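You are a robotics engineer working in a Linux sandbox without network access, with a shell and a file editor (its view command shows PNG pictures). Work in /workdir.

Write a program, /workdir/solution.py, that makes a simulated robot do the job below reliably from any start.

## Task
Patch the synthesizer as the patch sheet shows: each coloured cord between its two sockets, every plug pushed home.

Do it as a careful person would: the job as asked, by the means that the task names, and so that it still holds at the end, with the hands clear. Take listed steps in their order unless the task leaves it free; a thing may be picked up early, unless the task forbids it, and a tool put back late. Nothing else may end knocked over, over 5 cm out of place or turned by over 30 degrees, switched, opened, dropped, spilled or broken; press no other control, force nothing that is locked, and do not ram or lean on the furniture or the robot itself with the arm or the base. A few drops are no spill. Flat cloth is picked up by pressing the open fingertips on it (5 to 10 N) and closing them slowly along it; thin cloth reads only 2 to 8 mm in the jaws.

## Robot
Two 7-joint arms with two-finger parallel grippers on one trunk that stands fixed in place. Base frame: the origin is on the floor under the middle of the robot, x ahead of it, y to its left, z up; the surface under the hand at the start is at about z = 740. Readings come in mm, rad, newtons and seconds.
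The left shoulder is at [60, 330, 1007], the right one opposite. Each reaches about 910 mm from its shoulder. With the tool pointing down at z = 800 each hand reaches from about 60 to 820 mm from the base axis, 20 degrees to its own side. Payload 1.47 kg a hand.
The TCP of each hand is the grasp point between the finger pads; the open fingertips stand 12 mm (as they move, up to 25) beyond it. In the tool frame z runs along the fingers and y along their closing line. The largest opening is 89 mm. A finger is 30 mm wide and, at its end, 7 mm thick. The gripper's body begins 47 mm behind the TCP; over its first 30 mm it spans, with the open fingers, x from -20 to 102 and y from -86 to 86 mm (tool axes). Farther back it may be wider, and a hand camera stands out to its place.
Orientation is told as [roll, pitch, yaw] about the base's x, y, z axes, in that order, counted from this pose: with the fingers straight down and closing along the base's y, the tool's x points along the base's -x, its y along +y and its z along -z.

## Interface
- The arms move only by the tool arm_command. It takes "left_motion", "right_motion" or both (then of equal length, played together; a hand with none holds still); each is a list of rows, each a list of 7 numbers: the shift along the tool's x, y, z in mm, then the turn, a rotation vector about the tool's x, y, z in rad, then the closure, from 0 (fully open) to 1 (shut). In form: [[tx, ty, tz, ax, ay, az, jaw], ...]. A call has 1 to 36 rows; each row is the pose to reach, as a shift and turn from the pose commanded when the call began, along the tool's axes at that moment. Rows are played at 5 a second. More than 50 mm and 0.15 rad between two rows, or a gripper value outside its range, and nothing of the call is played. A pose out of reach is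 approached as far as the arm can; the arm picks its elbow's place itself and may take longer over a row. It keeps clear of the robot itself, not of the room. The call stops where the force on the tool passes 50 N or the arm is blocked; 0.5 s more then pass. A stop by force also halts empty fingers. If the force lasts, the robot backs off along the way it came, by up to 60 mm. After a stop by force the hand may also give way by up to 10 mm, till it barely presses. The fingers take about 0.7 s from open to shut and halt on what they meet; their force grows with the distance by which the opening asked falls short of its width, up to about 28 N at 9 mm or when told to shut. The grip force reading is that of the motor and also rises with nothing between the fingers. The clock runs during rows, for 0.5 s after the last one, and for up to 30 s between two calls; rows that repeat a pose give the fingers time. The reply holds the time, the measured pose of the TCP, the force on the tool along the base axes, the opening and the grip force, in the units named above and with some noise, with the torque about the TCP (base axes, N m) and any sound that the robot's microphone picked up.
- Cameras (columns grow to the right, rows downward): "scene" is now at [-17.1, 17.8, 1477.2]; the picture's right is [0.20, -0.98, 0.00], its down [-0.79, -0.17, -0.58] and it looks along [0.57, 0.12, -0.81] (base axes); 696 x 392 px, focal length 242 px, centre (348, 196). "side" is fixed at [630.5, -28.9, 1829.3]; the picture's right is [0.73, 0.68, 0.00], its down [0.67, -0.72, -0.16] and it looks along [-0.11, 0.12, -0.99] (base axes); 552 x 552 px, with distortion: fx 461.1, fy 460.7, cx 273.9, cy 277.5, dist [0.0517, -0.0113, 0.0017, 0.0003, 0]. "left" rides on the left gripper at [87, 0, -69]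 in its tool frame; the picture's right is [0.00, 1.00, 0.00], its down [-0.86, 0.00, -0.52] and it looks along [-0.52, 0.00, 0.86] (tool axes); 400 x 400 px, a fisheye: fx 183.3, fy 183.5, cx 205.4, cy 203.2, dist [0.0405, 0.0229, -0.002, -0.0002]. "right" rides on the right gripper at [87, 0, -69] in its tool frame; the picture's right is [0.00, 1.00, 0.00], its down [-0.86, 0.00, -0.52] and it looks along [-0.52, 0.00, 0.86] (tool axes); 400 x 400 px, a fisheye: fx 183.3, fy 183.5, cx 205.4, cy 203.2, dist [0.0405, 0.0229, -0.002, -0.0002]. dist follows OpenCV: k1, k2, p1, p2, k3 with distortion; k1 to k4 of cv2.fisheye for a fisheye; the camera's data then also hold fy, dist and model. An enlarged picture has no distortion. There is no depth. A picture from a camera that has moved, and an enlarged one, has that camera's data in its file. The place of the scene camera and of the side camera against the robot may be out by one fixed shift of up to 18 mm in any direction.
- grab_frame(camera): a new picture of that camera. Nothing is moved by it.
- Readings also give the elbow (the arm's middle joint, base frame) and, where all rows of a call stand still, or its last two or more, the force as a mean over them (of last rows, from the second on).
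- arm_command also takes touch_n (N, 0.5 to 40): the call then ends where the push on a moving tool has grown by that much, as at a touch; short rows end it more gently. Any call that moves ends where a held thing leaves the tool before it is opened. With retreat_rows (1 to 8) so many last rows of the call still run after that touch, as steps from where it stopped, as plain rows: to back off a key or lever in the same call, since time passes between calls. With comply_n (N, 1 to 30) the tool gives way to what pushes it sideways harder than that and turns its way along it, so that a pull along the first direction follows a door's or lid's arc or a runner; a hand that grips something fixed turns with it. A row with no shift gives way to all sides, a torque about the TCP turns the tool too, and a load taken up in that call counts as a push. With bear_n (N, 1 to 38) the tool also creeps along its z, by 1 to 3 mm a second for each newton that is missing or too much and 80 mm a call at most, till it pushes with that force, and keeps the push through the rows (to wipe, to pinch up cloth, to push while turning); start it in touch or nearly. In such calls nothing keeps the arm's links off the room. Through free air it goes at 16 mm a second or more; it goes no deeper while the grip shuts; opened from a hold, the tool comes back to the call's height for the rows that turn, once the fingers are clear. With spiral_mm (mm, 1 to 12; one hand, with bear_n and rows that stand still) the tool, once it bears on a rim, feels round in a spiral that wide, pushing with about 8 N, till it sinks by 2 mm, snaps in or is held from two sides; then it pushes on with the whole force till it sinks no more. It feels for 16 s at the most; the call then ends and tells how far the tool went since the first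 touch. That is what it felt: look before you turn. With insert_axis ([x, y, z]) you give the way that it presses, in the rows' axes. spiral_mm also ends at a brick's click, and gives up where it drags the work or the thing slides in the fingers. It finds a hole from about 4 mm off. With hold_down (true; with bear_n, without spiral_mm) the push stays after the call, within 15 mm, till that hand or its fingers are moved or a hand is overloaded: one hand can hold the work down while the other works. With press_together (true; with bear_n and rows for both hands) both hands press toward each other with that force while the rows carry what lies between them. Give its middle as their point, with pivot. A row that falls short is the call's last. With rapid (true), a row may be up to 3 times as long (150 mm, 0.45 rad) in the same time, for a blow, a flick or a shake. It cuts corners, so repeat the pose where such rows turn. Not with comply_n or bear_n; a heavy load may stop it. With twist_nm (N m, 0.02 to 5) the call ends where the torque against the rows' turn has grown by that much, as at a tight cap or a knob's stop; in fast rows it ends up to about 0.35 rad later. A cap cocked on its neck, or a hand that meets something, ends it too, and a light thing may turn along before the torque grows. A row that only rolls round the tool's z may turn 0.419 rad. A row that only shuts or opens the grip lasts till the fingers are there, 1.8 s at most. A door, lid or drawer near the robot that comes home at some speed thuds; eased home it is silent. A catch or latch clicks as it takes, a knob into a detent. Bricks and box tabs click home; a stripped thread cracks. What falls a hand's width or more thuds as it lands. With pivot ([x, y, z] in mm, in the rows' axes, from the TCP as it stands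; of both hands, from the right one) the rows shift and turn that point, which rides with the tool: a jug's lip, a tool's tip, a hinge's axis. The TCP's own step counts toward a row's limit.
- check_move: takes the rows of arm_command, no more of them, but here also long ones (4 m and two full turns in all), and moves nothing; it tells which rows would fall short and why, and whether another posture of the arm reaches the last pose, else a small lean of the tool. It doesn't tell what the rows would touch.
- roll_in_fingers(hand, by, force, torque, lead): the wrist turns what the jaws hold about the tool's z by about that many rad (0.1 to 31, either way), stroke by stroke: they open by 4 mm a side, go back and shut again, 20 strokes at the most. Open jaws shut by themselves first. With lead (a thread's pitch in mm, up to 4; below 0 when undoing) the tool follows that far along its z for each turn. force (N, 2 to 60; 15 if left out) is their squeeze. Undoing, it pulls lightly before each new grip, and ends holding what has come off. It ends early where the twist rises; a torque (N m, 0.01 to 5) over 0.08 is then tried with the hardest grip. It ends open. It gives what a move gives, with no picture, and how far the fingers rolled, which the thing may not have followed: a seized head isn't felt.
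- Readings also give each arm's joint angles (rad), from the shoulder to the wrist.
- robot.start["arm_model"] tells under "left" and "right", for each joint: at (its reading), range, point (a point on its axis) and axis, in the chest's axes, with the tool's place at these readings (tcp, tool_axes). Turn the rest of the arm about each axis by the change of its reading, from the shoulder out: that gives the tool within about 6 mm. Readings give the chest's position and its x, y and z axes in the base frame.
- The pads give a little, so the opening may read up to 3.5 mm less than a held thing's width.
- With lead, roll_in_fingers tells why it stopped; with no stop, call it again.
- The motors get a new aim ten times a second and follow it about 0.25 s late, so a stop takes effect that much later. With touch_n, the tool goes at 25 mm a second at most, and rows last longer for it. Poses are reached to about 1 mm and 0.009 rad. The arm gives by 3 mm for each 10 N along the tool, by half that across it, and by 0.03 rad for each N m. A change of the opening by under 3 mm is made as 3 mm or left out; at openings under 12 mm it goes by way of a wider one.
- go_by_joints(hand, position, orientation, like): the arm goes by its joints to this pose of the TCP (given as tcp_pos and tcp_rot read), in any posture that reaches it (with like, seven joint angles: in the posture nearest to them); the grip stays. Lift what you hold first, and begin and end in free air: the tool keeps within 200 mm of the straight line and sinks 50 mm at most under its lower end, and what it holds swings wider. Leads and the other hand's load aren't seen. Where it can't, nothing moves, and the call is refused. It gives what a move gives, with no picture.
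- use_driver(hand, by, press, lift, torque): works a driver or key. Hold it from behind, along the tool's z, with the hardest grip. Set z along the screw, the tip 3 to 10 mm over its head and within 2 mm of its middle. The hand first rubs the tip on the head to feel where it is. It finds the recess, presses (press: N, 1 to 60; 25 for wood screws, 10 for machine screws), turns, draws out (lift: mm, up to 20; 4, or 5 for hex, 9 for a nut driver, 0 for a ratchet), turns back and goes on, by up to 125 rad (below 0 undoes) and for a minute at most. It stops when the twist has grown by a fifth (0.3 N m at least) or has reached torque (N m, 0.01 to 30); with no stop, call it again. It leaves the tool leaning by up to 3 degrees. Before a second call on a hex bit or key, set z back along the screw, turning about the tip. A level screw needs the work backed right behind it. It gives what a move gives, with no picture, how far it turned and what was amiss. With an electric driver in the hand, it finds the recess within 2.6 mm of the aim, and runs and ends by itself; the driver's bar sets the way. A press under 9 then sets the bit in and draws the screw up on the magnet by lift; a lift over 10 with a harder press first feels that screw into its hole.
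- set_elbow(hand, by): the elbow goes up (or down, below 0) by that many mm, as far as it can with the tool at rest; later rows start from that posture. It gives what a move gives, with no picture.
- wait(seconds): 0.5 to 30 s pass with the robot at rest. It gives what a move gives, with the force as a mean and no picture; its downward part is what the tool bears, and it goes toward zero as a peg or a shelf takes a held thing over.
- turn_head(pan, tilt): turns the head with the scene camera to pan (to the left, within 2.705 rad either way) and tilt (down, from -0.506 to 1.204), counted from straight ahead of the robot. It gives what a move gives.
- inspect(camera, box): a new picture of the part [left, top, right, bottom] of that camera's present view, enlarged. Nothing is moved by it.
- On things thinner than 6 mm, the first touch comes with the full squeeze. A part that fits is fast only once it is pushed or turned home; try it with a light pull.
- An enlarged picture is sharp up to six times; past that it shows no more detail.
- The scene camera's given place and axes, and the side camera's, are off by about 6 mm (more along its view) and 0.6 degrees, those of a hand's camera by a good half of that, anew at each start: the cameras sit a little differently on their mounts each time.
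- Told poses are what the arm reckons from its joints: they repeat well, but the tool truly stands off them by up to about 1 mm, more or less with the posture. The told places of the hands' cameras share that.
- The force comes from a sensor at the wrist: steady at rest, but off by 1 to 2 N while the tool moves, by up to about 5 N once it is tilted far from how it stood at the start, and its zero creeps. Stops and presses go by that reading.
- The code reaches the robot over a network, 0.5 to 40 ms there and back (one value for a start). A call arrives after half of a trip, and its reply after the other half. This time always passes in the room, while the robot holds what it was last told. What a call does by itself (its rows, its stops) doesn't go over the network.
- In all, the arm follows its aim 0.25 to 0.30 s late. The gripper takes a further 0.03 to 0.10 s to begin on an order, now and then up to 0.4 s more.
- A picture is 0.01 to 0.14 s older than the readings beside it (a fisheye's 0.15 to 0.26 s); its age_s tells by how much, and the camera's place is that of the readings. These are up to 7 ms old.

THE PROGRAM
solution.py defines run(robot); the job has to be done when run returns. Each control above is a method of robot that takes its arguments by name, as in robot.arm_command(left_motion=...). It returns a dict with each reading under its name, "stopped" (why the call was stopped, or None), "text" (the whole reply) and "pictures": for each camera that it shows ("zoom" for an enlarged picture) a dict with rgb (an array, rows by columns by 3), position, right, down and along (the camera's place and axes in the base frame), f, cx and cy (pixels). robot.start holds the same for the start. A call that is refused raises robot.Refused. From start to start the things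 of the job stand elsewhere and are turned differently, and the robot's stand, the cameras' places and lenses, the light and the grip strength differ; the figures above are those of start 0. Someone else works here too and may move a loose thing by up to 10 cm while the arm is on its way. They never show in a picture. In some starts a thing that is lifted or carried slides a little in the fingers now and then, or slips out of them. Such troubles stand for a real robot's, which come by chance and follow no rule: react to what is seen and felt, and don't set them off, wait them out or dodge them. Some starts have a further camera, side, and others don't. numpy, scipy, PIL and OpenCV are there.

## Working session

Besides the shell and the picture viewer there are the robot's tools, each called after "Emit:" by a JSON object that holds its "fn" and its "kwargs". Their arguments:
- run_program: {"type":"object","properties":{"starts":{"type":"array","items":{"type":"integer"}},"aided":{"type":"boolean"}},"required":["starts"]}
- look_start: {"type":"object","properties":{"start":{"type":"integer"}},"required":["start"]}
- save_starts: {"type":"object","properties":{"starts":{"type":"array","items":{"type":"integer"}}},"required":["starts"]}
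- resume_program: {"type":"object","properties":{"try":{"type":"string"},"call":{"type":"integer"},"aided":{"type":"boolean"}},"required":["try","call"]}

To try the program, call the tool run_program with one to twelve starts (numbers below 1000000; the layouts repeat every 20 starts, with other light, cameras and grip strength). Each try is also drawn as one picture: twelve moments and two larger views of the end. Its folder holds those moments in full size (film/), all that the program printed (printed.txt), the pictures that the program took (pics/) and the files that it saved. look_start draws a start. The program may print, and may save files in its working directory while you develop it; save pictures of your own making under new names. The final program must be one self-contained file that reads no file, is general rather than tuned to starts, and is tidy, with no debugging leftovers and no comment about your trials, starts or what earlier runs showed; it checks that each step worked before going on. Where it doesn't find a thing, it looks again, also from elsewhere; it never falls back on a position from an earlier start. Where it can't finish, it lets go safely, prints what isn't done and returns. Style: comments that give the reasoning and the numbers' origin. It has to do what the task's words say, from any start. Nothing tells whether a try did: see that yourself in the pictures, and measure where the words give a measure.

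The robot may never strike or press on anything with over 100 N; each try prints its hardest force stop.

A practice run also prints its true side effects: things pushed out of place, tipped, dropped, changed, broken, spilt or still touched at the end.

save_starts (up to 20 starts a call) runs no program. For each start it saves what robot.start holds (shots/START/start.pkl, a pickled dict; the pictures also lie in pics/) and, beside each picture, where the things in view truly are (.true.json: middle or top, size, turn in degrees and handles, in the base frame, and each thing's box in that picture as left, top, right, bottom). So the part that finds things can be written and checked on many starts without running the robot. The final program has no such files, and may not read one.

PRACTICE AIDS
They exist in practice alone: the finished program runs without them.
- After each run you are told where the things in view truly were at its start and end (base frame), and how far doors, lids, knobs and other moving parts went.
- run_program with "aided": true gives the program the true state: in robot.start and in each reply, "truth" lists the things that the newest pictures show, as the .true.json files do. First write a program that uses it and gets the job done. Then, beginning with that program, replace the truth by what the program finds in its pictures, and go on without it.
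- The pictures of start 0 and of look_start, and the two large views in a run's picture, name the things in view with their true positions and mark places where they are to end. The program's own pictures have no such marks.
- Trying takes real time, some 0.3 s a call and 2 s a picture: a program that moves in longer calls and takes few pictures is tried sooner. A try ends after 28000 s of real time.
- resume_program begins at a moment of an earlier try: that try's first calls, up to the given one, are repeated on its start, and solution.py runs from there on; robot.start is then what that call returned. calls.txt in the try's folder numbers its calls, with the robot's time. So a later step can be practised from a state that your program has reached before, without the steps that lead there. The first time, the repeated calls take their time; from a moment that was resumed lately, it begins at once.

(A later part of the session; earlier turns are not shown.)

```bash
cd /workdir && sed -n 330,783p src/70_task.py
```

```text
        body.grip(hand, 0)
        self.log("pinch", body.width(hand), body.force(hand))  # DBG
        self.load = hand, plug.colour, pinched(body.pose(hand), plug, plan.roll)
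        try:
            self.holding(PIN_R)
        except Trouble:
            self.let_go(hand)
            raise

    def lift(self, plan, *path):
        """Lift the pinched plug and go on along the path. If its cord holds it back, it is put down again."""
        body, (hand, colour, _) = self.body, self.load
        if body.glide(hand, *plan.lift, *path, step=15, touch_n=TUG):
            corner = None if self.fast_socket(colour) else self.room.corner_over(colour)
            if body.width(hand) > PIN_R and corner is None:
                self.lay(plan.grasp + 45 * UP, plan.grasp)
            elif body.width(hand) > PIN_R:
                self.tighten(plan.grasp, heading(azimuth(plan.grasp.place - corner)))
                self.step_over(corner)
            raise Trouble(f"the {colour} plug could not be carried off")
        self.holding(PIN_R)

    def tighten(self, grasp, way):
        """Draw the held plug that way over the table until its cord is taut, and lay it down there."""
        body, hand = self.body, self.load[0]
        body.glide(hand, grasp + (45 * UP + 30 * way), step=15, touch_n=TUG)
        body.glide(hand, grasp + (15 * UP + 220 * way), step=10, touch_n=5)
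        self.log("taut", body.pose(hand).place, body.force(hand))  # DBG
        self.lay(body.pose(hand), grasp + (body.pose(hand).place - grasp.place) * [1, 1, 0])

    def step_over(self, corner):
        """Free a cord that lies taut round the foot under a corner of the case. Both hands lift that edge by 18 mm
        and set it down up to 50 mm farther in, beyond the cord. Then they slide the case back to its place, and the
        foot pushes the cord out. The edge weighs 20 N and the fingers slide at half their push, so 28 N will do."""
        body, room, panel = self.body, self.room, self.room.panel
        ahead = (corner - panel.middle) @ panel.back
        inward = -np.sign(ahead) * panel.back
        for hand in HANDS:
            # The fingers' narrow side comes down 12 mm from the cheek, and ends 20 mm over the table.
            outward = SIDE[hand] * panel.left
            place = panel.middle + ahead * panel.back + 22 * inward + (CASE[2] + 27) * outward
            pose = Pose(place + (FINGER_LENGTH - 30) * UP, axes(-UP, outward))
            postures, cost = self.planner.follow(hand, [self.planner.raised(hand, pose, 990.0), pose + 100 * UP, pose])
            self.log("cheek", hand, pose.place, cost, room.leeway())  # DBG
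            if cost > NO_WAY:
                raise Trouble(f"the {hand} hand does not reach the side of the case")
            body.swing(hand, postures[0])
            body.move(hand, pose + 100 * UP, opening=0, settle=1)
            body.move(hand, pose, step=10, touch_n=5)
            body.glide(hand, pose + -20 * outward, step=3, touch_n=3)
        body.look("scene", corner, 150)  # DBG
        start = body.between()
        beyond = start + (min(50, room.leeway() - 6) if ahead < 0 else 50) * inward
        for goal in (start, start + 18 * UP, beyond + 18 * UP, beyond, start + room.home - panel.middle):
            body.carry(goal, 28 * panel.left)
            body.look("scene", corner, 100)  # DBG
        body.carry(body.between(), 0)
        for hand in HANDS:
            body.move(hand, body.pose(hand) + 15 * SIDE[hand] * panel.left, step=5, settle=1)

    def hand_over(self, plan):
        """Offer the plug, and take it by the body with the other hand."""
        body, (picker, colour, held) = self.body, self.load
        setter = OTHER[picker]
        self.lift(plan, plan.meeting @ held.inverse())
        self.log("offered", body.width(picker), body.force(picker), body.joints(picker))  # DBG
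        body.swing(setter, plan.wait)
        pose = body.pose(picker) @ held
        body.move(setter, *approach(pose, plan.lean)[:2], opening=40, step=25, settle=2)
        view = body.look(setter, pose.point(np.outer([TAIL, TIP], UP)), 22)
        # The picker's jaws leave the plug free only in their own plane, which this camera faces.
        free = np.cross(body.pose(picker).y, pose.z)
        seen = fit_plug([view], Plug(colour, pose.place, pose.z), [3 * free, 4 * pose.z], [0.1 * free])
        self.log("offer seen", (seen.middle - pose.place) @ pose.axes, seen.axis @ pose.axes, seen.score, self.truth(colour, seen.middle))  # DBG
        if seen.score < 0.45:
            raise Trouble(f"the {colour} plug is not seen in the {picker} hand")
        pose = Pose(seen.middle, axes(seen.axis, pose.x))
        body.move(setter, *approach(pose, plan.lean)[2:], step=12, settle=1)
        width = body.grip(setter, 0)
        self.log("grip", width, body.force(setter), body.force(picker))  # DBG
        if not 2 * BODY_R - 1.5 < width < 2 * BODY_R + 1:
            raise Trouble(f"the fingers closed to {width:.1f} mm, which is not the {colour} plug's body")
        held = body.pose(setter).inverse() @ pose
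        self.load = setter, colour, Pose(held.place * [1, 0, 1], axes(held.z * [1, 0, 1], held.x * [1, 0, 1]))
        body.grip(picker, BODY_OPENING)
        body.move(picker, *withdrawal(body.pose(picker)))
        self.park(picker)

    def depth(self):
        """How far the held plug's tip is under the panel's face."""
        hand, _, held = self.load
        return PANEL_Z - (self.body.pose(hand) @ held).point(TIP * UP)[2]

    def nudge(self, down, zero):
        """A short step along the socket that also gives way to the side force, which counts from zero. An arm that
        pushes bends outward with half that force, and the wedged pin then needs 30 N instead of 10."""
        body, hand = self.body, self.load[0]
        aside = YIELD * (body.force(hand) - zero) * [1, 1, 0]
        body.glide(hand, body.pose(hand) + (aside - down * UP), step=5, settle=2)
        self.log("  nudge", down, self.depth(), body.force(hand) - zero)  # DBG

    def press(self, zero, most):
        """Press the held plug down with up to most N till it has snapped and sinks no more; False if it is not home.
        On the rim, 8 N let its round tip slide in from 3 mm off. It goes hardest at 20 mm and then runs home, to 30.
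        A cord under its shoulder stops it at 26, but from 23 N on may be squashed till the plug snaps all the same.
        So a snap counts only after a free run: 1.7 mm from the last firm push, 6 mm from a hard one."""
        body, hand = self.body, self.load[0]
        stalls, snapped, least = 0, False, 0.0
        while stalls < 3.5 and self.depth() < 38:
            before, push = self.depth(), (body.force(hand) - zero)[2]
            if push > 19 and not snapped:
                least = max(least, before + (6 if push > 26 else 1.7))
            lack = min(most, 8 if before < 8 else 20 if snapped else 24 if before > 24 else most) - push
            self.nudge(np.clip(0.6 * lack, 0, 4), zero)
            stalls = 0 if self.depth() > before + 0.4 else stalls + (2 if snapped else 1 if lack < 4 else 0.3)
            snapped = snapped or "snap" in body.reading["text"]
        deepest = self.depth()
        self.ease(zero, 5)
        if not snapped or deepest < least:
            return False
        # A plug that is home takes 5 N or more to pull out. A squashed cord lifts it by 3 mm under the lightest pull.
        self.ease(zero, -1.5)
        self.log("pull", deepest - least, deepest - self.depth(), (body.force(hand) - zero)[2])  # DBG
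        return self.depth() > deepest - 1

    def ease(self, zero, goal):
        """Take the push on the held plug back till it is under goal N. The last steps change it by 2.5 N at most."""
        for _ in range(10):
            push = (self.body.force(self.load[0]) - zero)[2]
            if push > goal:
                self.nudge(-np.clip(0.5 * push, 0.8, 7), zero)

    def shove(self, zero):
        """Press a plug that sticks half way by the back of its body, with the jaws shut round the strain relief:
        that gives it 38 N, where the grip on the body slides at 25. If it still sticks, take its body again."""
        body, (hand, colour, held) = self.body, self.load
        stuck = body.pose(hand)
        # The fingertips go 7 mm behind the body, and farther where it has slid in them and is still in their way.
        for rise in (7, 14, 21):
            body.release(hand, PIN_OPENING)
            body.move(hand, stuck + (GRIP_LENGTH + rise) * UP, step=10, settle=1)
            if body.grip(hand, 10) < 2 * BODY_R - 1.5:
                break
        body.glide(hand, stuck + 12 * UP, step=3, touch_n=3)
        behind = PIN_R < body.grip(hand, 0) < 2 * BODY_R - 1.5
        # Now they stand on the body's back, which tells anew how deep the plug is.
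        held = body.pose(hand).inverse() @ stuck @ held
        held = held.shifted((FINGER_LENGTH - held.point(BODY_BACK * UP)[2]) / held.z[2] * UP)
        self.load = hand, colour, held
        self.log("shove", body.width(hand), self.depth(), (body.pose(hand).place - stuck.place)[2], body.force(hand))  # DBG
        if behind and self.press(zero, 38):
            return True
        top = body.pose(hand)
        body.move(hand, top + 6 * UP, opening=PIN_OPENING, settle=5)
        body.look(hand, self.room.panel.middle * UP + stuck.place * [1, 1, 0], 50)  # DBG
        body.glide(hand, top + 2 * UP, top + -GRIP_LENGTH * UP, step=5, settle=1, touch_n=10)
        body.grip(hand, 0)
        self.load = hand, colour, body.pose(hand).inverse() @ top @ held
        self.log("regrip", body.width(hand), (body.pose(hand).place - top.place)[2] + GRIP_LENGTH)  # DBG
        if not behind or abs(body.width(hand) - 2 * BODY_R) > 1.5 or self.depth() > 35:
            self.draw(-25, zero)
            raise Trouble(f"the {colour} plug does not sit straight in the jaws")
        return False

    def draw(self, depth, zero):
        """Draw the held plug back to that depth. One that does not come is not to be carried anywhere."""
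        for _ in range(20):
            if self.depth() <= depth:
                return
            self.nudge(-4, zero)
        colour, self.load = self.load[1], None
        raise Trouble(f"the {colour} plug does not come out")

    def over(self, place, height, yaw):
        """The tool's pose that holds the plug's tip so high over a place."""
        return upright(place, height, yaw) @ self.load[2].inverse()

    def about(self, place, height, yaw):
        """The same where a few mm do not matter, and where the plan has not made sure of the arm's reach."""
        return self.body.unstretched(self.load[0], self.over(place, height, yaw))

    def sight(self, plan, aside):
        """Come down to the plan's socket, by way of a place beside it, and tell where the camera sees it."""
        body, room, hand = self.body, self.room, self.load[0]
        self.holding(BODY_R)
        self.locate_panel()
        self.refine_panel(hand, body.look(hand, room.panel.socket(*plan.socket), 90))
        place = room.panel.socket(*plan.socket)
        body.move(hand, self.about(place + aside, -self.depth(), plan.yaw), self.about(place + aside, 14, plan.yaw),
                  self.over(place, 14, plan.yaw), step=15, settle=2)
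        view = body.look(hand, [place, place + 50 * UP], 16)
        ring = ring_centre(view, place, 7)
        self.log("ring", ring if ring is None else (view.on_plane(ring, place) - place) @ body.pose(hand).axes)  # DBG
        return place if ring is None else view.on_plane(ring, place)

    def sound(self, place, yaw):
        """The place at the height at which the held plug's tip meets the panel. It feels beside the socket, three
        times in case it meets a cord."""
        body, hand, depths = self.body, self.load[0], []
        for way in heading(azimuth(body.arms[hand].shoulder - place) + np.array([-1.5, 0.0, 1.5])):
            above = self.about(place + 12 * way, 9, yaw)
            body.move(hand, above, step=10)
            body.glide(hand, above + -17 * UP, step=1.5, touch_n=2)
            depths.append(self.depth())
            body.move(hand, above, step=10)
        self.log("sound", np.array(depths))  # DBG
        return place * [1, 1, 0] + (PANEL_Z - max(depths)) * UP

    def brush(self, place, yaw, aside):
        """Push cords away from a socket with the held plug's pin: across it from a place aside, then in strokes from
        its middle outward. They stay bent the way they are pushed. 20 mm keep clear of the knobs and the next plugs.
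        The round tip takes a lying cord along only within 1 mm of the panel, and rides over it in the end; so it comes
        back higher than the cord's 4 mm."""
        body, hand, place = self.body, self.load[0], self.sound(place, yaw)
        for i, way in enumerate(heading(azimuth(-aside) + np.arange(8) * 3 * np.pi / 4)):
            start = self.over(place, 0.7, yaw) if i else self.about(place + aside, 0.7, yaw)
            body.move(hand, start + 7 * UP, step=10)
            body.glide(hand, start, step=3, touch_n=3)
            body.glide(hand, self.about(place + 20 * way, 0.7, yaw), step=5, touch_n=4)
            self.log("brush", np.degrees(wrap(azimuth(way) - yaw)), body.reading["stopped"], span(body.pose(hand).place - self.over(place, 0.7, yaw).place), body.force(hand))  # DBG
            body.move(hand, body.pose(hand) + 7 * UP, step=7)
        body.move(hand, self.over(place, 14, yaw), step=6, settle=2)  # DBG
        body.look(hand, [place, place + 50 * UP], 35)  # DBG

    def seat(self, socket, place, yaw):
        """Feel the held plug into the socket, which is seen at place, push it home and let go. If that fails it is
        drawn out again. Whatever breaks this off may leave it standing there."""
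        body, (hand, colour, _) = self.body, self.load
        self.loose[socket], clear = colour, 7
        # The jaws centre the plug along y, so most of the error that is left lies along x.
        for x, y in ((0, 0), (-3.5, 0), (3.5, 0), (0, 3), (0, -3), (-7, 0), (7, 0)):
            aim = place + x * heading(yaw) + y * heading(yaw + np.pi / 2)
            body.move(hand, self.over(aim, clear, yaw), step=6, settle=2)
            if not x and not y: self.log("aligned", body.force(hand), self.truth(self.load[1], (body.pose(hand) @ self.load[2]).place))  # DBG
            zero = body.force(hand)
            body.glide(hand, self.over(aim, -10, yaw), step=2, touch_n=3)
            self.log("feel", x, y, body.reading["stopped"], self.depth(), body.force(hand))  # DBG
            if self.press(zero, 22) or (self.depth() > 12 and self.shove(zero)):
                self.log("in", self.depth(), body.force(hand), self.truth(self.load[1], place + 5 * UP))  # DBG
                self.room.plugged[socket] = self.loose.pop(socket)
                self.let_go(hand)
                return True
            stuck = self.depth()
            # A tip that stops short of 12 mm may in truth stand on the panel, the plug having slid in the jaws.
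            clear = 3 - (stuck if stuck <= 12 else 0)
            self.draw(-clear, zero)
            if stuck > 12:
                break
        self.holding(BODY_R)
        del self.loose[socket]
        return False

    def insert(self, plan):
        """Carry the plug to its socket and push it home. What keeps a plug out is a cord that gets under its
        shoulder. That is brushed away; should it have been hooked on the way, or lie on the wrong side of the pin,
        the plug is also lifted clear and comes down again from one side after the other."""
        body, room, (hand, colour, held) = self.body, self.room, self.load
        place = room.panel.socket(*plan.socket)
        vias = [via @ held.inverse() for via in plan.vias]
        if body.glide(hand, *vias, self.over(place, plan.height, plan.yaw), step=15, touch_n=7):
            body.look("scene", body.pose(hand).place, 150)  # DBG
            body.move(hand, self.over(place, 60, plan.yaw), step=15, touch_n=7)
        body.rest()
        self.log("hover", body.width(hand), body.force(hand), body.joints(hand))  # DBG
        for attempt, (x, y) in enumerate(((0, 0), (0, 0), (0, 0), (16, 0), (-16, 0), (0, 16), (0, -16))):
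            if attempt > 1:
                # Lifted over 60 mm, a cord's first plug drags the other one toward the case; that is a last resort.
                height = plan.top if attempt > 3 else max(plan.height, 60)
                body.glide(hand, self.about(place, height, plan.yaw), step=10, touch_n=5)
                body.rest()
            aside = x * heading(plan.yaw) + y * heading(plan.yaw + np.pi / 2)
            if attempt != 1:
                place = self.sight(plan, aside)
            if attempt:
                self.brush(place, plan.yaw, aside)
            if self.seat(plan.socket, place, plan.yaw):
                return
            self.log("AGAIN")  # DBG
        body.glide(hand, self.about(place, max(plan.height, 60), plan.yaw), *vias[::-1], step=15, touch_n=7)
        raise Trouble(f"the {colour} plug did not go home")

    def unplug(self, socket):
        """Take out a plug that is not home, or whose partner cannot be got at, and lay it on the table. Another cord
        may lie over it and stop the fingers, or get between the jaws; the next try then comes from another side."""
        body, room, planner, colour = self.body, self.room, self.planner, self.room.plugged[socket]
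        self.log("UNPLUG", colour, socket, self.loose)  # DBG
        planner.whim = 3.0 * min(self.failures[colour], 3)
        self.failures[colour] += 1
        hand, yaw, lean = planner.extraction(socket)
        held = grip_pose(lean).inverse()

        def over(height):
            return upright(room.panel.socket(*socket), height, yaw) @ held.inverse()

        body.swing(hand, body.arms[hand].posture(planner.raised(hand, over(120), 990.0))[0])
        body.move(hand, over(60), opening=40, settle=2)
        self.refine_panel(hand, body.look(hand, room.panel.socket(*socket), 90))
        body.move(hand, over(25), step=15)
        body.grip(hand, BODY_OPENING)
        # A plug that is not home stands 4 to 15 mm higher.
        body.move(hand, over(BODY_FRONT - TIP + 6 * (socket in self.loose)), step=5, settle=2, touch_n=10)
        zero = body.force(hand)
        width = body.grip(hand, 0)
        self.log("regrip", width, body.force(hand))  # DBG
        if width < 2 * BODY_R - 1.5:
            if self.loose.pop(socket, None):  # then it was only its cord that showed there
                del room.plugged[socket]
            raise Trouble(f"the fingers found no {colour} plug standing")
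        self.load, self.loose[socket] = (hand, colour, held), room.plugged.pop(socket)
        self.draw(-9, zero)
        self.holding(BODY_R)
        del self.loose[socket]
        path = [over(60)] if self.fast_socket(colour) else [over(60), planner.raised(hand, over(60), DANGLE_Z)]
        if body.glide(hand, *path, step=10, touch_n=6):
            body.move(hand, over(60), step=15)
            self.seat(socket, room.panel.socket(*socket), yaw)
            raise Trouble(f"the {colour} plug is held back by a cord")
        self.put_down()

    def lay(self, *path):
        """Lay the held plug down at the end of the path, or let it go where its cord comes taut."""
        body, hand = self.body, self.load[0]
        if not body.glide(hand, *path[:-1], step=15, touch_n=TUG):
            body.glide(hand, path[-1], step=5, touch_n=4)
        self.let_go(hand)

    def put_down(self):
        """Lay the held plug where it can be picked up again."""
        body, (hand, colour, held) = self.body, self.load
        fast = self.fast_socket(colour)
        way = self.planner.landing(fast, self.open_sockets(colour)[0], colour)[0] if fast else None
        self.lay(*self.planner.laying(hand, body.pose(hand), body.joints(hand), held, colour, fast, way)[0])

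    def rise(self, hand, *path):
        """Take a hand along a path out of the cords. A loop can catch on the ledge behind a finger; 5 N may then pull
        a plug out and 20 N lift the synthesizer. So the hand stops at 4 N, gives slack, steps aside and goes on."""
        body, start = self.body, self.body.pose(hand)
        zero = body.force(hand)  # DBG
        for attempt in range(14):
            stopped = body.glide(hand, *path, step=10, touch_n=4 + attempt // 2)
            if not stopped or "fell short" in stopped:
                return
            pose = body.pose(hand)
            pull = body.force(hand) - zero  # DBG
            self.log("SNAG", attempt, pose.place, pull, pull @ pose.axes)  # DBG
            body.look("scene", pose.place - 30 * UP, 130)  # DBG
            body.look(hand, pose.point([0, 0, -10]), 100)  # DBG
            # A plug's own cord leaves the hand on the side away from the camera, so that side is left first.
            way = heading(azimuth(pose.x) + np.pi * (attempt % 2) + 0.8 * (attempt // 2))
            slack = pose + min(25.0, max(0.0, pose.place[2] - min(start.place[2], 870))) * -UP
            body.glide(hand, slack, step=10)
            body.glide(hand, body.unstretched(hand, slack + (45 + 5 * attempt) * way), step=10, touch_n=4)
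            path = body.pose(hand) + (path[-1].place - body.pose(hand).place) * UP, path[-1]
        raise Trouble(f"the {hand} hand is caught in a cord")

    def let_go(self, hand):
        """Open, go straight off whatever the hand is at, then up and away."""
        body = self.body
        if self.load and self.load[0] == hand:
            self.load = None
        if body.opening[hand] < PIN_OPENING:
            body.grip(hand, BODY_OPENING)
        if np.abs(body.joints(hand) - parking(body.arms[hand], hand)).max() > 0.3:
            clear = body.pose(hand).shifted(-60 * UP)
            self.rise(hand, clear, self.planner.raised(hand, clear, max(990.0, clear.place[2])))
            self.park(hand)

    def recover(self):
        """After a trouble: the empty hands go away, and a plug that is still held is laid on the table."""
        body = self.body
        if self.load and not 3 < body.width(self.load[0]) < PIN_OPENING - 1:
            self.load = None
        for _ in range(3):
            try:
                for hand in sorted(HANDS, key=lambda hand: body.pose(hand).z[2]):
                    if not self.load or hand != self.load[0]:
                        self.let_go(hand)
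                if self.load:
                    self.put_down()
                return
            except Trouble as trouble:
                print("While clearing the hands:", trouble)
        for hand in HANDS:
            body.grip(hand, BODY_OPENING)
        raise Trouble("the hands could not be cleared, and have opened where they are")

    def step(self, colours):
        """Bring one plug to its socket, or nearer to that. A cord that is begun is finished first."""
        room = self.room
        loose = next((socket for socket, colour in self.loose.items() if colour in colours), None)
        if loose:
            self.unplug(loose)
            return
        begun = next((colour for colour in colours if self.fast_socket(colour)), None)
        if begun:
            x, y, _ = room.panel.socket(*self.fast_socket(begun))
            plan = self.failures[begun] < 3 and self.choose(self.scan([begun], [(x - 50, y, 240, 280)]))
            if not plan:
                self.unplug(self.fast_socket(begun))
                return
        else:
            x, y, _ = room.panel.middle
            tiles = [(x + dx, y + dy, 170, 250) for dx in (-170, 130) for dy in (-460, 0, 460) if dx < 0 or dy]
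            plan = self.choose(self.scan(colours, tiles)) or self.search(colours)
            if not plan:
                self.failures.update(3 * colours)
                raise Trouble("no plug was seen within reach")
        colour = plan.plug.colour
        self.failures[colour] += 1
        self.misses.append(plan.plug.middle)
        plan = self.close_in(plan)
        self.pick(plan)
        if plan.socket:
            self.hand_over(plan)
            self.insert(plan)
            self.failures[colour] = 0
            del room.litter[colour]
        else:
            self.lift(plan)
            self.lay(*plan.lay)
        self.misses.pop()

    def report(self):
        if self.unfinished() or not self.patch:
            print("Not patched:", ", ".join(self.unfinished()) or "any cord")
        else:
            print(f"All {len(self.patch)} cords are patched.")

    def work(self):
        """Each step begins with a look at what has been done, and so does the end. A cord is given up after eight
        failed steps, which is time enough to take it out again and lay it elsewhere twice."""
        self.survey()
        for steps_left in range(MOST_STEPS, -1, -1):
            self.keep()  # DBG
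            try:
                self.review()
                colours = [colour for colour in self.unfinished() if self.failures[colour] < 8]
                if not colours or not steps_left:
                    return
                self.step(colours)
            except Trouble as trouble:
                print("Trying again:", trouble)
                self.log("TROUBLE", str(trouble))  # DBG
                self.body.look("scene", self.room.panel.middle + -100 * heading(0.0), 400)  # DBG
                self.recover()


def run(robot):
    patcher = Patcher(robot)
    try:
        patcher.work()
    except Trouble as trouble:
        print("Giving up:", trouble)
    patcher.report()
```

```bash
cd /workdir && cat src/55_body.py src/58_room.py; cat dev/dbg.py; cat dev/t51.py; cat dev/t22.py
```

```text
# ---------------------------------------------------------------------------------------------------- the robot

TOOL_AT_ZERO = np.diag([-1.0, 1.0, -1.0])  # the tool's axes at roll = pitch = yaw = 0
FULL_OPENING = 89.0
YIELD = 0.35  # mm a newton: an arm gives by about 0.7, and half of that keeps a correction from swinging
LENS = Pose([87, 0, -69], axes([-0.516, 0, 0.857], np.array([0, 1, 0])))  # a hand's camera, from the description


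def log(body, *words):  # DBG
    print("%6.1f" % body.reading["t"], *[np.round(w, 2) if isinstance(w, (float, np.ndarray)) else w[:17] if isinstance(w, str) and w.startswith("stopped") else w for w in words], file=open("log.txt", "a"), flush=True)  # DBG
class Body:
    """The robot's controls in terms of poses."""

    def __init__(self, robot):
        self.robot, self.reading = robot, robot.start
        chest = np.array(robot.start["chest position"])
        self.arms = {hand: Arm(robot.start["arm_model"][hand], chest) for hand in HANDS}
        self.opening = {hand: FULL_OPENING for hand in HANDS}
        self.lenses = {name: robot.start["pictures"][name] for name in ("scene", *HANDS)}
        self.fix = {name: np.zeros(6) for name in self.lenses}

    def pose(self, hand):
        return Pose(self.reading[hand + "_tcp_pos"],
                    Rotation.from_euler("xyz", self.reading[hand + "_tcp_rot"]).as_matrix() @ TOOL_AT_ZERO)

    def joints(self, hand):
        return np.array(self.reading[hand + "_joint angles"])

    def width(self, hand):
        return self.reading[hand + "_gripper_width"]

    def force(self, hand):
        return np.array(self.reading[hand + "_contact_force"])

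    def unstretched(self, hand, pose):
        """A pose near the present one, drawn in as far as keeps the elbow 0.32 rad, or 8 mm of reach, from straight.
        Nearer to that it may flip over, and the arm then jams on its way back."""
        arm, now = self.arms[hand], self.joints(hand)
        poses = pose + np.outer(np.arange(0, 60, 2), heading(azimuth(arm.shoulder - pose.place)))
        q, miss = arm.solve(arm.forward(now)[0] @ self.pose(hand).inverse() @ poses, np.tile(now, (30, 1)), 10, 0)
        if np.argmax((q[:, 3] > 0.72) & (miss < 0.003)): log(self, "drawn in", 2 * np.argmax((q[:, 3] > 0.72) & (miss < 0.003)))  # DBG
        return poses[np.argmax((q[:, 3] > 0.72) & (miss < 0.003))]

    def rest(self, seconds=0.5):
        self.reading = self.robot.wait(seconds=seconds)

    def rows(self, hand, poses):
        """A row for each pose. Rows count from the pose last commanded, which is the measured one only in free air;
        giving poses as offsets from the measured one keeps whatever push there is."""
        offsets = [self.pose(hand).inverse() @ pose for pose in poses]
        closure = 1 - self.opening[hand] / FULL_OPENING
        return {hand + "_motion": [[*at.place.tolist(), *rotvec(at.axes).tolist(), closure] for at in offsets]}

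    def command(self, **arguments):
        try:
            self.reading = self.robot.arm_command(**arguments)
        except self.robot.Refused as refusal:
            raise Trouble(f"a move was refused ({refusal})") from refusal
        if "heard" in self.reading["text"]: log(self, "   note", re.findall("heard.*", self.reading["text"]))  # DBG
        return self.reading["stopped"]

    def play(self, hand, poses, **options):
        return self.command(**self.rows(hand, poses), **options)

    def between(self):
        return (self.pose("left").place + self.pose("right").place) / 2

    def carry(self, goal, squeeze):
        """Take the point between the hands to goal in steps of 3 mm, while they hold something between them: the
        left one bears the force squeeze, the right one its opposite, and they share the rest evenly. They move only
        with a good hold, and go no lower once the thing rests."""
        for _ in range(40):
            left, right = (self.force(hand) for hand in HANDS)
            way, excess = goal - self.between(), (left - right) / 2 - squeeze
            way[2] = max(way[2], YIELD * (left + right)[2])
            log(self, "carry", way, left, right, self.reading["stopped"] and " " + self.reading["stopped"])  # DBG
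            if np.linalg.norm(way) < 2 and np.linalg.norm(excess) < 3:
                return
            shift, give = limit(way, 3) * (np.linalg.norm(excess) < 10), limit(YIELD * excess, 4)
            self.command(**self.rows("left", 3 * [self.pose("left") + (shift + give)]),
                         **self.rows("right", 3 * [self.pose("right") + (shift - give)]))

    def glide(self, hand, *poses, step=40.0, twist=0.12, opening=None, settle=0, **options):
        """Go through the poses in straight lines, easing in and out. Returns why it was stopped, if it was."""
        if opening is not None:
            self.opening[hand] = float(opening)
        path = [self.pose(hand), *poses]
        ends = np.cumsum([0] + [max(a.stride(b, step, twist), 1e-6) for a, b in zip(path, path[1:])])
        count = int(np.ceil(ends[-1] + (1 if ends[-1] > 2 else 0)))
        pace = np.ones(count)
        pace[[0, -1]] = 0.5
        rows = []
        for at in ends[-1] * np.cumsum(pace) / pace.sum():
            leg = min(int(np.searchsorted(ends, at)), len(poses)) - 1
            rows.append(path[leg].toward(path[leg + 1], (at - ends[leg]) / (ends[leg + 1] - ends[leg])))
        rows += rows[-1:] * settle
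        # The rows of one call turn by less than half a turn, so that their rotation vectors never wrap.
        for part in np.array_split(np.arange(len(rows)), -(-len(rows) // min(36, int(2.9 / twist)))):
            stopped = self.play(hand, [rows[i] for i in part], **options)
            if stopped or self.pose(hand).stride(rows[part[-1]], 12, 0.08) > 1:
                self.log_stop(hand, stopped, rows[part[-1]], options)  # DBG
                return stopped or "it fell short"
        return None
    def log_stop(self, hand, stopped, goal, options):  # DBG
        if not stopped or options.get("touch_n", 0) != 3: log(self, "stop", hand, options.get("touch_n"), self.pose(hand).place, self.pose(hand).place - goal.place, self.force(hand), " " + str(stopped)[11:80], *([] if stopped else [self.joints(hand)]))  # DBG

    def move(self, hand, *poses, **options):
        """A glide that has to arrive."""
        stopped = self.glide(hand, *poses, **options)
        if stopped:
            raise Trouble(f"the {hand} hand did not get where it was sent ({stopped[:70]})")

    def grip(self, hand, opening):
        self.opening[hand] = float(opening)
        self.play(hand, [self.pose(hand)])
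        return self.width(hand)

    def release(self, hand, opening):
        """Open, and wait till the arm has sprung to the pose that it was told."""
        self.grip(hand, opening)
        self.rest()

    def swing(self, hand, q):
        """Go by the joints to a posture."""
        tool = self.arms[hand].forward(q)[0]
        angles = Rotation.from_matrix(tool.axes @ TOOL_AT_ZERO).as_euler("xyz")
        try:
            self.reading = self.robot.go_by_joints(hand=hand, position=tool.place.tolist(),
                                                   orientation=angles.tolist(), like=q.tolist())
        except self.robot.Refused as refusal:
            raise Trouble(f"the {hand} arm found no way ({refusal})") from refusal
        if self.reading["stopped"]:
            raise Trouble(f"the {hand} arm was stopped ({self.reading['stopped']})")

    def turn_head(self, pan, tilt):
        self.reading = self.robot.turn_head(pan=pan, tilt=tilt)
        self.lenses["scene"] = self.robot.grab_frame(camera="scene")["pictures"]["scene"]

    def camera(self, name):
        """A camera's pose before calibration. A hand's is reckoned from the tool's pose, so that what it sees is
        placed exactly relative to the tool; the place that the pictures tell strays by 0.7 mm from that."""
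        if name == "scene":
            lens = self.lenses[name]
            return Pose(lens["position"], np.column_stack([lens["right"], lens["down"], lens["along"]]))
        return self.pose(name) @ LENS

    def look(self, name, points, margin):
        """An enlarged picture that holds the points with margin mm around them."""
        lens, camera = self.lenses[name], self.camera(name)
        local = camera.inverse().point(np.atleast_2d(points))
        if name == "scene":
            flat, depth = local[:, :2] / local[:, 2:], local[:, 2:]
        else:  # a fisheye: the distance from the picture's centre goes with the angle
            aside = np.linalg.norm(local[:, :2], axis=1, keepdims=True) + 1e-6
            angle = np.arctan2(aside, local[:, 2:])
            flat = local[:, :2] / aside * angle * (1 + lens["dist"][0] * angle ** 2 + lens["dist"][1] * angle ** 4)
            depth = np.linalg.norm(local, axis=1, keepdims=True)
        pixels, room = [lens["cx"], lens["cy"]] + lens["f"] * flat, lens["f"] * margin / depth
        size = np.array(lens["rgb"].shape[1::-1])
        box = [*np.clip((pixels - room).min(0), 0, size - 20), *np.clip((pixels + room).max(0), 20, size)]
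        picture = self.robot.inspect(camera=name, box=[float(b) for b in box])["pictures"]["zoom"]
        return View(picture, camera.place, camera.axes).fixed(self.fix[name])


# ---------------------------------------------------------------------------------------------------- the room

class Room:
    """What is known of the table and the things on it."""

    def __init__(self, panel, sheet, table):
        self.panel, self.sheet, self.table = panel, sheet, table
        self.home = panel.middle
        self.plugged = {}  # socket: colour
        self.litter = {}   # colour: the points of the table where that cord was last seen

    def floor(self, point):
        return PANEL_Z if self.panel.outside(point) < 0 else TABLE_Z

    def anchor(self, socket):
        """Where the cord of a plug in this socket can first bend."""
        return self.panel.socket(*socket) + (BODY_FRONT - TAIL + 25) * UP

    def free(self, points, but):
        """The level distance from the points to the nearest lying cord of any colour but one, up to 200 mm."""
        spots = np.vstack([[[1e4, 1e4]], *(spots for colour, spots in self.litter.items() if colour != but)])
        return np.minimum(spatial.cKDTree(spots).query(points[..., :2])[0], 200)

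    def corner_over(self, colour):
        """The corner of the case that a cord was last seen to lie within 60 mm of, or None."""
        distances = span(self.panel.corners()[:, None, :2] - self.litter[colour]).min(1, initial=np.inf)
        return self.panel.corners()[distances.argmin()] if distances.min() < 60 else None

    def leeway(self):
        """How far the case is from the sheet's foot."""
        return self.sheet.distance(np.linspace(*self.panel.corners()[2:], 9) + (TABLE_Z - PANEL_Z) * UP).min()

    def hurdle(self, socket, way):
        """How high the tip of a cord's first plug is carried to a socket. Plugs stand 40 mm high, but the lower it
        comes in, from the heading way, the less the other one is dragged after it."""
        place = self.panel.socket(*socket)
        near = [distance_to_segment(self.panel.socket(*s), place, place + 200 * heading(way)) for s in self.plugged]
        return 60.0 if min(near, default=99) < 26 else 30.0

    def crowding(self, balls):
        """The cost of an arm's nearness to the table, the case, its plugs, the sheet and the robot's trunk."""
        height, aside = balls[..., 2], self.panel.outside(balls)
        behind = (balls - self.panel.middle) @ self.panel.back > 1.5 * ROW_PITCH  # there the knobs stand, 20 mm high
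        case = np.hypot(np.maximum(aside, 0), np.maximum(height - PANEL_Z - 20 * behind, 0))
        hard = np.minimum(height - TABLE_Z, case)
        for socket in self.plugged:
            place = self.panel.socket(*socket)
            hard = np.minimum(hard, distance_to_segment(balls, place, place + 25 * UP) + 2)
        trunk = (balls[..., 0] - BALL_R)[..., :len(HAND_BALLS)].min(-1)
        # The fingers' ball has to come close. For the rest of the arm, the cords that arch over the panel count too.
        arches = np.hypot(np.maximum(aside + 20, 0), np.maximum(height - PANEL_Z - 90, 0)) - BALL_R
        return (worse((hard - BALL_R)[..., 0], 5, -10) + worse((hard - BALL_R)[..., 1:].min(-1), 22, -8)
                + worse((self.sheet.distance(balls) - BALL_R).min(-1), 50, 10) + worse(trunk, 170, 90)
                + bool(self.plugged) * np.clip(-arches[..., 3:].min(-1) / 15, 0, 3))




# ---- development only: state snapshots so that a try can be resumed at any step
import pickle, os
class Counted:
    def __init__(self, robot, n):
        self.r, self.n, self.start, self.Refused = robot, n, robot.start, robot.Refused
    def __getattr__(self, name):
        def call(**k):
            self.n += 1
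            return getattr(self.r, name)(**k)
        return call
def _keep(self):
    robot, self.body.robot = self.body.robot, None
    reading, self.body.reading = self.body.reading, None
    pickle.dump(self, open("state_%d.pkl" % robot.n, "wb"))
    self.body.robot, self.body.reading = robot, reading
    self.log("---- call", robot.n)
Patcher.keep = _keep
class _Unpickler(pickle.Unpickler):
    def find_class(self, module, name):
        return globals()[name] if name in ("Patcher", "Body", "Arm", "Pose", "Room", "Panel", "Sheet", "Planner", "Plug") else super().find_class(module, name)
class _Pickler(pickle.Pickler):
    pass
def restore(robot, path):
    p = _Unpickler(open(path, "rb")).load()
    p.body.robot, p.body.reading = Counted(robot, int(path.split("_")[-1][:-4])), robot.start
    return p
import sys, types
_m = sys.modules.setdefault("patchsol", types.ModuleType("patchsol"))
for _c in (Patcher, Body, Arm, Pose, Room, Panel, Sheet, Planner, Plug):
    _c.__module__ = "patchsol"; setattr(_m, _c.__name__, _c)
RESUME = None
def run(robot):
    p = restore(robot, RESUME) if RESUME else Patcher(Counted(robot, 0))
    try:
        p.work()
    except Trouble as trouble:
        print("Giving up:", trouble)
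    if p.room: p.body.look("scene", corners(p.room.panel.middle, 150, 200), 20)
    p.report()
import sys,time
sys.path.insert(0,'/workdir/dev')
from t50 import *
loose={"scene": (12, 0.01), "left": (4, 0.006), "right": (4, 0.006)}
for run in sys.argv[1:]:
    V=views(run)
    m=np.array([620,-40,790.]); panel=find_panel(V[0],m,220,286)
    panel=find_panel(V[1],panel.middle,110,160) or panel
    sights=[('scene',V[1],rings_in(V[1],panel))]; out=[]
    for name,v in zip(('left','left','right','right'),V[2:]):
        seen=find_panel(v,panel.middle,110,160)
        if not seen: out.append('NONE'); continue
        r=rings_in(v,seen); sights.append((name,v,r))
        out.append('(%.0f,%.0f|%d)'%(*(seen.middle-panel.middle)[:2],len(r)))
    p,fix=fit_panel(sights,panel,loose)
    res=[np.median(np.linalg.norm((v.fixed(fix[n]).on_plane(list(r.values()),p.middle)-[p.socket(*s) for s in r])[:,:2],axis=1)) for n,v,r in sights]
    print(run,*out,np.round(res,2),'%.1f'%max(np.abs(fix[n]/np.repeat(loose[n],3)).max() for n in loose))
import sys,glob,re,time,numpy as np
G={'__name__':'sol'}; exec(open('/workdir/dev/lib.py').read()+open('/workdir/dev/dbg.py').read(),G); globals().update({k:v for k,v in G.items() if not k.startswith('__')})
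G['log']=lambda *a:None
def load(run,n): return G['_Unpickler'](open(f'/workdir/runs/{run}/state_{n}.pkl','rb')).load()
if __name__=='__main__':
  for run,n,c,xy,az in (('030_start26',570,'green',(565,-423),-123),('030_start29',None,'green',(547,-370),-132)):
    if n is None:
        n=[int(l.split()[-1]) for l in open(f'/workdir/runs/{run}/log.txt') if '---- call' in l and float(l.split()[0])<1015][-1]
    p=load(run,n); R=p.room; P=p.planner
    fast=p.fast_socket(c); so=p.open_sockets(c)[0]; anchor=R.anchor(fast); way=azimuth(R.panel.socket(*fast)-R.panel.socket(*so))
    print(run,'anchor',anchor.round(),'socket',R.panel.socket(*so).round(),'reach L',P.reach('left',R.panel.socket(*so)).round(),'way',np.degrees(way).round())
    def best(q):
        out=[]
        for hand in HANDS:
            if P.reach(hand,q.at(PINCH))<800:
                for pick in P.picks(hand,q,True):
                    pl=P.transfer(pick,q,so,anchor,way)
                    out.append('%s%+d pick %.0f -> %s'%(hand[0],pick.facing,pick.cost,pl and '%.0f tw%.0f m%s'%(pl.cost,np.degrees(pl.twist),pl.meeting.place.round())))
        return out
    print(best(Plug(c,np.array([*xy,747.]),heading(np.radians(az)),1)))
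    for a in range(-100,-200,-15):
        w=np.radians(a); q=Plug(c,anchor*[1,1,0]+200*heading(w)+747*UP,heading(w),1)
        print(a,q.middle.round(),R.panel.outside(q.middle).round(),best(q))
    print('landing',np.degrees(P.landing(fast,so,c)[0])-360,P.landing(fast,so,c)[1])
```

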